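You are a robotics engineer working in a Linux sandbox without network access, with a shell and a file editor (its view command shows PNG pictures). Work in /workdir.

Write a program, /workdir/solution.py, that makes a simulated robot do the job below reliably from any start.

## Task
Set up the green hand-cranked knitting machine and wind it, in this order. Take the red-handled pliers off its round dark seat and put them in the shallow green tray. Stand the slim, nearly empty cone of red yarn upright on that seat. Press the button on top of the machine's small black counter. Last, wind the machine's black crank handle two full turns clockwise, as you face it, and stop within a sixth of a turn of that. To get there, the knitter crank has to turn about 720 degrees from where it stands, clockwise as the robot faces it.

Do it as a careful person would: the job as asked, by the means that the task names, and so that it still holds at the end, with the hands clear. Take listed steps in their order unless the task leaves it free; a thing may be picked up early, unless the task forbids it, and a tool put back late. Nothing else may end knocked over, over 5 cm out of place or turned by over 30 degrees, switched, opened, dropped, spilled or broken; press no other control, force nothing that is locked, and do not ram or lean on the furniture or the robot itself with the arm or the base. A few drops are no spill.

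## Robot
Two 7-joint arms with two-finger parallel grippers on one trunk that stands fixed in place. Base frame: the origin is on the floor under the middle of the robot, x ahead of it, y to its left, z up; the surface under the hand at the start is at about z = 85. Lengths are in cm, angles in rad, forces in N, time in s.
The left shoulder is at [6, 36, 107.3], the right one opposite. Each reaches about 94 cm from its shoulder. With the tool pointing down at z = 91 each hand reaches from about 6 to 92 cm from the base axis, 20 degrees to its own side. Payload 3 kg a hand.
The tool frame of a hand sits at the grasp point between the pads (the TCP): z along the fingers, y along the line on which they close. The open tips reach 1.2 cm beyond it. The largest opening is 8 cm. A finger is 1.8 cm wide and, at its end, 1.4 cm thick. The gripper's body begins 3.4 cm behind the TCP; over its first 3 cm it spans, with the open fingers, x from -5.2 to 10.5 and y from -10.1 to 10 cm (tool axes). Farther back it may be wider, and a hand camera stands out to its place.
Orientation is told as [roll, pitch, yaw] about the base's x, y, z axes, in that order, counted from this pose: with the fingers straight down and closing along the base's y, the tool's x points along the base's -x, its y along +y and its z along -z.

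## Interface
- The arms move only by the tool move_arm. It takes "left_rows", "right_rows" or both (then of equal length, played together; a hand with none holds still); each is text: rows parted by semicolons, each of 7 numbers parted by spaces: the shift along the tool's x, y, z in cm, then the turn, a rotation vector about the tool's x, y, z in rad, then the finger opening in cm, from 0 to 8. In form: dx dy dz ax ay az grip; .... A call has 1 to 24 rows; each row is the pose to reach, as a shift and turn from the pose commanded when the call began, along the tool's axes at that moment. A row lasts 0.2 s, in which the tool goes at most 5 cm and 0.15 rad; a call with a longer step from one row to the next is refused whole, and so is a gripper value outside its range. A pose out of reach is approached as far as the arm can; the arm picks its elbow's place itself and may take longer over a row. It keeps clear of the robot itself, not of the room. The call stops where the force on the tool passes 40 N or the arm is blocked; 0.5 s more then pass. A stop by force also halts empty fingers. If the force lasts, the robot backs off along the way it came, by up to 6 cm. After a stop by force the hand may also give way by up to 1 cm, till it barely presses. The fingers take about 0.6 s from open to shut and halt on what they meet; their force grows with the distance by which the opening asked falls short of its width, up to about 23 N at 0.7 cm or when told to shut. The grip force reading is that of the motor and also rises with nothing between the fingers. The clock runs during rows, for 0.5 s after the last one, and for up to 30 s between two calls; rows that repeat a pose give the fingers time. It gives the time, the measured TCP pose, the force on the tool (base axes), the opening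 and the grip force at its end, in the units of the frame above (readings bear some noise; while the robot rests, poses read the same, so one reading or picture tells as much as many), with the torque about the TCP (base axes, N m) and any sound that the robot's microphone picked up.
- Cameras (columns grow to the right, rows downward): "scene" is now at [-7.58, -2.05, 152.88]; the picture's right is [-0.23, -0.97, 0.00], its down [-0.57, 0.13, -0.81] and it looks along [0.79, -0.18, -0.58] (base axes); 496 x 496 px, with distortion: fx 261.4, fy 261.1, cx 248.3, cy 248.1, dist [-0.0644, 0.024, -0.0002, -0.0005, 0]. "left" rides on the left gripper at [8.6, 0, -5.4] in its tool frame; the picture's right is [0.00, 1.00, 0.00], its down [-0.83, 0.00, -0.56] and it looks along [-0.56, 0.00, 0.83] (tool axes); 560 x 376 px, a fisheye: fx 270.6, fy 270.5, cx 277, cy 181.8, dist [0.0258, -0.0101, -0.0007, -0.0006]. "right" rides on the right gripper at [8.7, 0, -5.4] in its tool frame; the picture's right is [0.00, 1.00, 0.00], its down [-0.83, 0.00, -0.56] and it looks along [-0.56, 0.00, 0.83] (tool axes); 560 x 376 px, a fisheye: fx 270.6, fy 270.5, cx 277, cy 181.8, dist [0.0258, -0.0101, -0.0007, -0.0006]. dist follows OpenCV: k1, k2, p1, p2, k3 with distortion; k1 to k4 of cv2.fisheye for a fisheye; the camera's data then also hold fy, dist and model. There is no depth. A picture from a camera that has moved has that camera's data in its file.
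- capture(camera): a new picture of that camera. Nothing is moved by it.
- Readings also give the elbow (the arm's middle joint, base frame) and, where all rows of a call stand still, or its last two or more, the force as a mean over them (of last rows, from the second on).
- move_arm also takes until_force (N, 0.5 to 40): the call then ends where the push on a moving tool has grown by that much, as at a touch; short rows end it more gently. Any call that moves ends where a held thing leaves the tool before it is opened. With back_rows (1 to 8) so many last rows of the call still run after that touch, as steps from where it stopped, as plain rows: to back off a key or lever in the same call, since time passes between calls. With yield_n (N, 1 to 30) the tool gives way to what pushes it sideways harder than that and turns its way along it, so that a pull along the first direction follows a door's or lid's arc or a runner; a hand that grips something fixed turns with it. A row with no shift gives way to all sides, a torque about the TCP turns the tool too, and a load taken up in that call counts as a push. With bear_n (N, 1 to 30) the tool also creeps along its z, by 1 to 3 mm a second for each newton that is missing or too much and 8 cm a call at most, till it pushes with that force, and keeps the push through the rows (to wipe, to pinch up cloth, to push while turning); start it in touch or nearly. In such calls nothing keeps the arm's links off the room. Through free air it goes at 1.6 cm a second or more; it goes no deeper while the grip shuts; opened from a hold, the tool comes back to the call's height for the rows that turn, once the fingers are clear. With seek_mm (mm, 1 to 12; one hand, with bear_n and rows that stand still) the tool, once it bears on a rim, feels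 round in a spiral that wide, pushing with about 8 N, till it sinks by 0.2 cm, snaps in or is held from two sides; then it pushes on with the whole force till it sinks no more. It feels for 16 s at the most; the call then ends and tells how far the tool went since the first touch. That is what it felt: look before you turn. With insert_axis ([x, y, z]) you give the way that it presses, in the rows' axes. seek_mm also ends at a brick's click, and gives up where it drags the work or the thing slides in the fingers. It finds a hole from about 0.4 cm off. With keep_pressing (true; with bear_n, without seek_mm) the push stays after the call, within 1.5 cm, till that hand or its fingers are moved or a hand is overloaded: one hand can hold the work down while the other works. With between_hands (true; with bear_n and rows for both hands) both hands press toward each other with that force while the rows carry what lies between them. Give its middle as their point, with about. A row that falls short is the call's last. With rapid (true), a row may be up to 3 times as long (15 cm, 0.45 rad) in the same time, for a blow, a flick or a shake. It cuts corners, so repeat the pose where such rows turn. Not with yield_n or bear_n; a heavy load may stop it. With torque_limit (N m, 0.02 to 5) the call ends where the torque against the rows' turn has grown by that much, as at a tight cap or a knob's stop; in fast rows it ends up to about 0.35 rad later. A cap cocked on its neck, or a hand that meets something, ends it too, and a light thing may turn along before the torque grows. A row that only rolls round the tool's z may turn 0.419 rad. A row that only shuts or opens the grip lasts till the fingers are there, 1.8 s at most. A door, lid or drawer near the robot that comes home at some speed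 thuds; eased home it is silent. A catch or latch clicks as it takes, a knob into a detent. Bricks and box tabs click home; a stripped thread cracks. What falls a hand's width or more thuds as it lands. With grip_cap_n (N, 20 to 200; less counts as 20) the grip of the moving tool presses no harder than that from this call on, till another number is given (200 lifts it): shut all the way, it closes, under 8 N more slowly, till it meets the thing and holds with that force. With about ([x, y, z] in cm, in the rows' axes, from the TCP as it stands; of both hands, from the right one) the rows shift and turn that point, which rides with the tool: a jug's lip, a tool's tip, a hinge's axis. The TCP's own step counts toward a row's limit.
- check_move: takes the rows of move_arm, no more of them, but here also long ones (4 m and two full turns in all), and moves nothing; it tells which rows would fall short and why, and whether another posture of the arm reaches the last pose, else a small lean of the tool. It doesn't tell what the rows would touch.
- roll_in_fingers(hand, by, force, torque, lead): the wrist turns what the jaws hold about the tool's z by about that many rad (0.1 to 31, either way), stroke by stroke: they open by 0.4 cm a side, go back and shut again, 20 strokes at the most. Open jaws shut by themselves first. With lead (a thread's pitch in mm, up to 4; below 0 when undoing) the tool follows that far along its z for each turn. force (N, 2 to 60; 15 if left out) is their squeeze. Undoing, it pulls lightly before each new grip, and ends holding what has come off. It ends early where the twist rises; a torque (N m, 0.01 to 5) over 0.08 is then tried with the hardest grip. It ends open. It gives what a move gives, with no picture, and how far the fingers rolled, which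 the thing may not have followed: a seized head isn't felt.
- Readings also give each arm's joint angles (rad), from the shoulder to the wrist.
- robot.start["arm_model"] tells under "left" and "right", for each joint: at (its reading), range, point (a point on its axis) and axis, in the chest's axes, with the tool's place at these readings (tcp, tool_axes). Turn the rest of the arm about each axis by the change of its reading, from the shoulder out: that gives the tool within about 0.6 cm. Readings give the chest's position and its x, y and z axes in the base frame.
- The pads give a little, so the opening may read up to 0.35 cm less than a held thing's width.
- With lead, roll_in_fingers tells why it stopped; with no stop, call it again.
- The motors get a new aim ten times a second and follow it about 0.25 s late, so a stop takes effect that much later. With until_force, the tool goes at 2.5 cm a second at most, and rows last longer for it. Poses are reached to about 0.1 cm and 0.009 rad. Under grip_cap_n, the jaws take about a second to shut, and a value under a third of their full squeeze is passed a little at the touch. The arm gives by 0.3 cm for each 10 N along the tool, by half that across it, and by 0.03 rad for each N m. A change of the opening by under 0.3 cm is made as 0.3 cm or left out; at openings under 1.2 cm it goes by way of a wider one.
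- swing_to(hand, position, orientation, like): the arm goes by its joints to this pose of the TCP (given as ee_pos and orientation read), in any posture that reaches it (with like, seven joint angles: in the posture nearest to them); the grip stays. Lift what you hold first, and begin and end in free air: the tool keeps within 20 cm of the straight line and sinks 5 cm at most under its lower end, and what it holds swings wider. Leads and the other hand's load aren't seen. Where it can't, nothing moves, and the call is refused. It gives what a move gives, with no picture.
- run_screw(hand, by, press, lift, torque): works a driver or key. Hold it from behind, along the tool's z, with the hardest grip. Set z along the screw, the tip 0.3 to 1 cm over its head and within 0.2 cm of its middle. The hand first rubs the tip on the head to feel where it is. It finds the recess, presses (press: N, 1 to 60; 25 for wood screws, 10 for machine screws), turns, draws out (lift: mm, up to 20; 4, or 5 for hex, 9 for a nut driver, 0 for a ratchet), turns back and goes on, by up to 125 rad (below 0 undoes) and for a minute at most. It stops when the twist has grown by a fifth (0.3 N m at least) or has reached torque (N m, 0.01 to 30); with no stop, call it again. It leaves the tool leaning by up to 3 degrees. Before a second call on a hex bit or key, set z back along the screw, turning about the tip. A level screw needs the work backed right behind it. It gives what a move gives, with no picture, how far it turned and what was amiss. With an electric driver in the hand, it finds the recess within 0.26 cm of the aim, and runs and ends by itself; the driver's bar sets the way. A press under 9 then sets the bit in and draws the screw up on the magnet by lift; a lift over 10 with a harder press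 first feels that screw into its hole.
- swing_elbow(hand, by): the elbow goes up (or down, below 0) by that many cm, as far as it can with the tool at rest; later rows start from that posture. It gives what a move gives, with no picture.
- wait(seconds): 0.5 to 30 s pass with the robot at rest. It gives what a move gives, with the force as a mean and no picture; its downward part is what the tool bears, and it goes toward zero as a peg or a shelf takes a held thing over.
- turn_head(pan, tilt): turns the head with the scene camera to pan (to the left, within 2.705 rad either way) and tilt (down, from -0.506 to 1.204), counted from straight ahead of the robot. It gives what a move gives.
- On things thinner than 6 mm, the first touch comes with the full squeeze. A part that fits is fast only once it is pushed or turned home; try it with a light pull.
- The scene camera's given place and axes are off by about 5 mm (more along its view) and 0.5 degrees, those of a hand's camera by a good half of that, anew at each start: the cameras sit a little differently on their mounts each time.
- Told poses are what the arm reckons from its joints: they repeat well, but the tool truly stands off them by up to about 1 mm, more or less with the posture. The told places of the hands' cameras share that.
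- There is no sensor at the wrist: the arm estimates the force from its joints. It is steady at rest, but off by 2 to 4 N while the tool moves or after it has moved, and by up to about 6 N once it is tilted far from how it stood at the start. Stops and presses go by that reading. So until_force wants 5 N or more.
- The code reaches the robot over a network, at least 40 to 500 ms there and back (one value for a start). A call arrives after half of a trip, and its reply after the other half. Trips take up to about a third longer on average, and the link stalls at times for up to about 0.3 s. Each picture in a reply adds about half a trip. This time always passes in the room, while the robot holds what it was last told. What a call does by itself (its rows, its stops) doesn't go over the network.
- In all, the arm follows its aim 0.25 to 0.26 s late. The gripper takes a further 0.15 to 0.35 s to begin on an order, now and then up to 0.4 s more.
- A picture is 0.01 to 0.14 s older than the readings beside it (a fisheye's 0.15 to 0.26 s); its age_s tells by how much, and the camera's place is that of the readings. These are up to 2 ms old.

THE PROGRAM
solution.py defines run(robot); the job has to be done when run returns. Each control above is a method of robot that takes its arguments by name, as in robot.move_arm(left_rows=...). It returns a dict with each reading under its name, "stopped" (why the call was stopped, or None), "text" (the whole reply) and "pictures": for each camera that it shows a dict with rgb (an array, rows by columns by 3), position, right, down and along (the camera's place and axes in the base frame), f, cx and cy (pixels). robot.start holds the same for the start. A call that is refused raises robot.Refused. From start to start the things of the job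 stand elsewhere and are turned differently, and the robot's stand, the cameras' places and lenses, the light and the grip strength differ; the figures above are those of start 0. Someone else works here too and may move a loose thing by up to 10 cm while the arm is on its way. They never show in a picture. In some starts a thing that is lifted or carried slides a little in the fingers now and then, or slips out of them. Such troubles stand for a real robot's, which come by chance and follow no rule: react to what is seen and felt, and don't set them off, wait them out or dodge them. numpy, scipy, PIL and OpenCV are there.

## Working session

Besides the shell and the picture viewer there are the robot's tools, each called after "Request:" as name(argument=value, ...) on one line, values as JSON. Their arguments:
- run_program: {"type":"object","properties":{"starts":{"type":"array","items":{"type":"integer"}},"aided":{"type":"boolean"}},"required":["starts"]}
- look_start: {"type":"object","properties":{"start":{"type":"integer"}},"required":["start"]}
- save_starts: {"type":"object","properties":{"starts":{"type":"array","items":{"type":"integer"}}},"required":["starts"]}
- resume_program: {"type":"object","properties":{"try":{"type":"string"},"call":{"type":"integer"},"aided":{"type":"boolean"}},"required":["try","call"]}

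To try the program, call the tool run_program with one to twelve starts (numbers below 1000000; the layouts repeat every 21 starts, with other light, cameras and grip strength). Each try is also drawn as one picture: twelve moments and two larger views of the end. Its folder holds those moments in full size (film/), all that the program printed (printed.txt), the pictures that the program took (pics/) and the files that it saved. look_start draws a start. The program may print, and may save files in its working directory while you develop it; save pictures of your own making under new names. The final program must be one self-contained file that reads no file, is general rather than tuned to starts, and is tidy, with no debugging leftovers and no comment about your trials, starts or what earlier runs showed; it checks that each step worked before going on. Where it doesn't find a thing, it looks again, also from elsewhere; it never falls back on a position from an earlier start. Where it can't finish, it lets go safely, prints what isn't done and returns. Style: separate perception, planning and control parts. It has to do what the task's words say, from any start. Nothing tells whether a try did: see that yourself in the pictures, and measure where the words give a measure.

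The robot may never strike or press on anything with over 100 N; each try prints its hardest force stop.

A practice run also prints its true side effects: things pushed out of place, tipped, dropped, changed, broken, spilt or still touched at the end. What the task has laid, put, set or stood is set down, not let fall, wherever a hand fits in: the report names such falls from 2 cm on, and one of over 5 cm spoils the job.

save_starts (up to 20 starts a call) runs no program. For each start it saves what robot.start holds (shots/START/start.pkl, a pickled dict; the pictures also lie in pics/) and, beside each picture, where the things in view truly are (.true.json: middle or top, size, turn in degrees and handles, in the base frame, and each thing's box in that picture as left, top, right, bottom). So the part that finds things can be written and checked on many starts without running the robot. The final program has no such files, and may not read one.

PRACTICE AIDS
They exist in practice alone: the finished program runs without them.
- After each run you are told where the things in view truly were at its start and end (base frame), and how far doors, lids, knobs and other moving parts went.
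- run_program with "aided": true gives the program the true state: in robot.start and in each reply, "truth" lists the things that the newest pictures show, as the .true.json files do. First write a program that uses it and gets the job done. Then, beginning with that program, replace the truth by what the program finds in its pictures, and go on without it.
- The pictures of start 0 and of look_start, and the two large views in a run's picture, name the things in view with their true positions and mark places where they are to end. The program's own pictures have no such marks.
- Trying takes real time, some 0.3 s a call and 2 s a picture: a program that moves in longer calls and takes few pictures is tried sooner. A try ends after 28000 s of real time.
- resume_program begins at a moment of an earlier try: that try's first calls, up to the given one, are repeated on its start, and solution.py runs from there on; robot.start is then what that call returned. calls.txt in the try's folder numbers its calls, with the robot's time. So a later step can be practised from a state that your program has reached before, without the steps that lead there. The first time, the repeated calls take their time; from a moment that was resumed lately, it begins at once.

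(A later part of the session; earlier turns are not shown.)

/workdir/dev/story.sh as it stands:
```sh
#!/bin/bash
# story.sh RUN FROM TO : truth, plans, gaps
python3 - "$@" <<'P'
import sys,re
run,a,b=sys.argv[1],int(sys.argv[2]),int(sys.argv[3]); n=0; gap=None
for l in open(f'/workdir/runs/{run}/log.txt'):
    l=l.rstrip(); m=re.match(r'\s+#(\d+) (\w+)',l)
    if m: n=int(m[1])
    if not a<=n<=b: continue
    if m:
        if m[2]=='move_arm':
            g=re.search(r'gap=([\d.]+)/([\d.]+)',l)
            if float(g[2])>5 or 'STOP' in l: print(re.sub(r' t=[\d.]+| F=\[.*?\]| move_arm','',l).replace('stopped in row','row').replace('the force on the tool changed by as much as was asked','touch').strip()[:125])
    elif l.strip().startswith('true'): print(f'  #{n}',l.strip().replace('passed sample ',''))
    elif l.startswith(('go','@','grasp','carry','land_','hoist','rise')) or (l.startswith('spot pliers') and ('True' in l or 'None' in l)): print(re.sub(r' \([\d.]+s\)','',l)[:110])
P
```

Request:
resume_program(try="021_start110", call=39, aided=true)

```text
start 110: the program ran to its end; ended at 203 s after 89 calls; force stops 0; side effects: none; picture: runs/036_start110/film.png
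truly, at the start (base frame, cm): pliers middle [81.7, -5.3, 87.9], turned -127.0 degrees; passed sample tray top [43.6, 32.7, 85.4], turned 122.0 degrees; nearly empty cone middle [60.4, -5.2, 93.7], turned 12.0 degrees; knitter supply seat top [81.0, -5.0, 87.1], turned -90.0 degrees; knitter zero button middle [69.0, -18.5, 91.6], slid to -0.0 (shut 0.0, open 0.4); knitter crank middle [62.8, -32.0, 99.0], turned to 0.0 degrees (shut 0.0, open 360.0); knitter cam ring middle [82.0, -32.1, 110.3], turned to 0.0 degrees (shut 0.0, open 360.0); passed sample tray middle [43.6, 32.7, 86.7], turned 122.0 degrees; hand winder platter middle [68.0, 45.5, 98.7], turned to 0.0 degrees (shut 0.0, open 360.0); hand winder crank middle [56.7, 45.5, 90.2], turned to 0.0 degrees (shut 0.0, open 360.0); wax ring middle [39.0, -5.1, 85.8], turned 90.0 degrees
truly, at the end (base frame, cm): pliers middle [42.2, 32.2, 86.2], turned -17.0 degrees; passed sample tray top [42.1, 32.7, 85.4], turned 136.0 degrees; nearly empty cone middle [60.4, -5.2, 93.7], turned 12.0 degrees; knitter supply seat top [81.0, -5.0, 87.1], turned -90.0 degrees; knitter zero button middle [69.0, -18.5, 91.6], slid to -0.0 (shut 0.0, open 0.4); knitter crank middle [62.8, -32.0, 99.0], turned to 0.0 degrees (shut 0.0, open 360.0); passed sample tray middle [42.1, 32.7, 86.7], turned 136.0 degrees; hand winder crank middle [56.7, 45.5, 90.2], turned to 0.0 degrees (shut 0.0, open 360.0); wax ring middle [39.0, -5.1, 85.8], turned 90.0 degrees
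truly, parts that move: knitter zero button slides from 0 (shut) to 4 (open) mm: -0 at the start, -0 to -0 on the way, -0 at the end; knitter crank turns from 0 (shut) to 360 (open) degrees: 0 at the start, 0 to 0 on the way, 0 at the end; knitter cam ring turns from 0 (shut) to 360 (open) degrees: 0 at the start, 0 to 0 on the way, 0 at the end; hand winder platter turns from 0 (shut) to 360 (open) degrees: 0 at the start, 0 to 0 on the way, 0 at the end; hand winder crank turns from 0 (shut) to 360 (open) degrees: 0 at the start, 0 to 0 on the way, 0 at the end; guides drawer slides from 0 (shut) to 360 (open) mm: 0 at the start, 0 to 0 on the way, 0 at the end
@go l carry x0.2 sag4.4 [58.46 22.8  87.14] rpy [-14.   9. -69.] ([57.5, 22.3, 87.7], -63.0, 18) | @go l carry x-0.9 sag8.0 [57.66 22.44 86.98] rpy [-42.  11. -68.] ([57.0, 22.3, 87.7], -65.0, 44) | @go l carry x-5.1 sag12 [44.73 32.67 87.26] rpy [ 10. -10. -33.] ([44.3, 32.2, 87.5], -33.0, 11) | @end ([42.2, 32.2, 86.2], -17.0, 1) ([42.1, 32.7, 86.7], 136.0, 0) |
```

Request:
resume_program(try="021_start110", call=55, aided=true)

```text
start 110: the program ran to its end; ended at 311 s after 130 calls; force stops 0; side effects: none; picture: runs/037_start110/film.png
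truly, at the start (base frame, cm): pliers middle [81.7, -5.3, 87.9], turned -127.0 degrees; passed sample tray top [43.6, 32.7, 85.4], turned 122.0 degrees; nearly empty cone middle [60.4, -5.2, 93.7], turned 12.0 degrees; knitter supply seat top [81.0, -5.0, 87.1], turned -90.0 degrees; knitter zero button middle [69.0, -18.5, 91.6], slid to -0.0 (shut 0.0, open 0.4); knitter crank middle [62.8, -32.0, 99.0], turned to 0.0 degrees (shut 0.0, open 360.0); knitter cam ring middle [82.0, -32.1, 110.3], turned to 0.0 degrees (shut 0.0, open 360.0); passed sample tray middle [43.6, 32.7, 86.7], turned 122.0 degrees; hand winder platter middle [68.0, 45.5, 98.7], turned to 0.0 degrees (shut 0.0, open 360.0); hand winder crank middle [56.7, 45.5, 90.2], turned to 0.0 degrees (shut 0.0, open 360.0); wax ring middle [39.0, -5.1, 85.8], turned 90.0 degrees
truly, at the end (base frame, cm): pliers middle [42.6, 31.7, 86.2], turned -20.0 degrees; passed sample tray top [41.9, 32.3, 85.4], turned 133.0 degrees; nearly empty cone middle [60.4, -5.2, 93.7], turned 12.0 degrees; knitter supply seat top [81.0, -5.0, 87.1], turned -90.0 degrees; knitter zero button middle [69.0, -18.5, 91.6], slid to -0.0 (shut 0.0, open 0.4); knitter crank middle [62.8, -32.0, 99.0], turned to 0.0 degrees (shut 0.0, open 360.0); passed sample tray middle [41.9, 32.3, 86.7], turned 133.0 degrees; hand winder crank middle [56.7, 45.5, 90.2], turned to 0.0 degrees (shut 0.0, open 360.0); hand winder platter middle [68.0, 45.5, 98.7], turned to 0.0 degrees (shut 0.0, open 360.0)
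truly, parts that move: knitter zero button slides from 0 (shut) to 4 (open) mm: -0 at the start, -0 to -0 on the way, -0 at the end; knitter crank turns from 0 (shut) to 360 (open) degrees: 0 at the start, 0 to 0 on the way, 0 at the end; knitter cam ring turns from 0 (shut) to 360 (open) degrees: 0 at the start, 0 to 0 on the way, 0 at the end; hand winder platter turns from 0 (shut) to 360 (open) degrees: 0 at the start, 0 to 0 on the way, 0 at the end; hand winder crank turns from 0 (shut) to 360 (open) degrees: 0 at the start, 0 to 0 on the way, 0 at the end; guides drawer slides from 0 (shut) to 360 (open) mm: 0 at the start, 0 to 0 on the way, 0 at the end
@go l carry x-1.0 sag8.0 [57.62 22.2  86.65] rpy [-40.  11. -68.] ([57.0, 22.1, 87.6], -66.0, 41) | @go r carry x-2.9 sag12.0 [44.32 31.63 87.06] rpy [  8.  -9. -34.] ([43.8, 31.1, 87.6], -34.0, 11) | #59 LOST | !carry @go r carry x0.2 sag0.0 [44.81 30.8  86.2 ] rpy [  0.   0. -40.] ([43.9, 30.6, 87.6], -40.0, 11) | !grasp @go r shift x-4.4 sag6.0 [44.53 31.34 87.48] rpy [ -4. -10. -40.] ([43.9, 30.6, 87.6], -40.0, 11) | @go l carry x0.3 sag0.0 [45.28 10.41 85.8 ] rpy [  0.   0. -20.] ([45.1, 9.8, 85.8], -20.0, 1) | @end ([42.6, 31.7, 86.2], -20.0, 1) ([41.9, 32.3, 86.7], 133.0, 0) |
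```

Request:
resume_program(try="033_start6", call=51, aided=true)

```text
start 6: the program ran to its end; ended at 151 s after 45 calls; force stops 0; side effects: pliers was let fall 3 cm into its place; picture: runs/038_start6/film.png
truly, at the start (base frame, cm): pliers middle [79.7, -1.1, 87.9], turned 105.0 degrees; passed sample tray top [46.3, 16.1, 85.4], turned 88.0 degrees; nearly empty cone middle [60.8, -6.8, 93.7], turned 94.0 degrees; knitter supply seat top [81.0, 0.0, 87.1], turned -90.0 degrees; knitter zero button middle [69.0, -13.5, 91.6], slid to -0.0 (shut 0.0, open 0.4); knitter crank middle [62.8, -27.0, 99.0], turned to 0.0 degrees (shut 0.0, open 360.0); knitter cam ring middle [82.0, -27.2, 110.3], turned to 0.0 degrees (shut 0.0, open 360.0); passed sample tray middle [46.3, 16.1, 86.7], turned 88.0 degrees; wax ring middle [39.0, -24.8, 85.8], turned 90.0 degrees
truly, at the end (base frame, cm): pliers middle [51.2, 16.3, 86.2], turned 81.0 degrees; passed sample tray top [46.3, 15.8, 85.4], turned 87.0 degrees; nearly empty cone middle [60.8, -6.8, 93.7], turned 94.0 degrees; knitter supply seat top [81.0, 0.0, 87.1], turned -90.0 degrees; knitter zero button middle [69.0, -13.5, 91.6], slid to -0.0 (shut 0.0, open 0.4); knitter crank middle [62.8, -27.0, 99.0], turned to 0.0 degrees (shut 0.0, open 360.0); passed sample tray middle [46.3, 15.8, 86.7], turned 87.0 degrees; hand winder crank middle [56.7, 50.5, 90.2], turned to 0.0 degrees (shut 0.0, open 360.0); hand winder platter middle [68.0, 50.5, 98.7], turned to 0.0 degrees (shut 0.0, open 360.0)
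truly, parts that move: knitter zero button slides from 0 (shut) to 4 (open) mm: -0 at the start, -0 to -0 on the way, -0 at the end; knitter crank turns from 0 (shut) to 360 (open) degrees: 0 at the start, 0 to 0 on the way, 0 at the end; knitter cam ring turns from 0 (shut) to 360 (open) degrees: 0 at the start, 0 to 0 on the way, 0 at the end; hand winder crank turns from 0 (shut) to 360 (open) degrees: 0 at the start, 0 to 0 on the way, 0 at the end; hand winder platter turns from 0 (shut) to 360 (open) degrees: 0 at the start, 0 to 0 on the way, 0 at the end; guides drawer slides from 0 (shut) to 360 (open) mm: 0 at the start, 0 to 0 on the way, 0 at the end
@go l carry x-2.9 sag12.0 [51.09 16.69 86.72] rpy [-56.   8.  89.] ([51.4, 16.7, 87.9], 92.0, 45) | #33 LOST | !carry @end ([51.2, 16.3, 86.2], 81.0, 1) ([46.3, 15.8, 86.7], 87.0, 0) |
```

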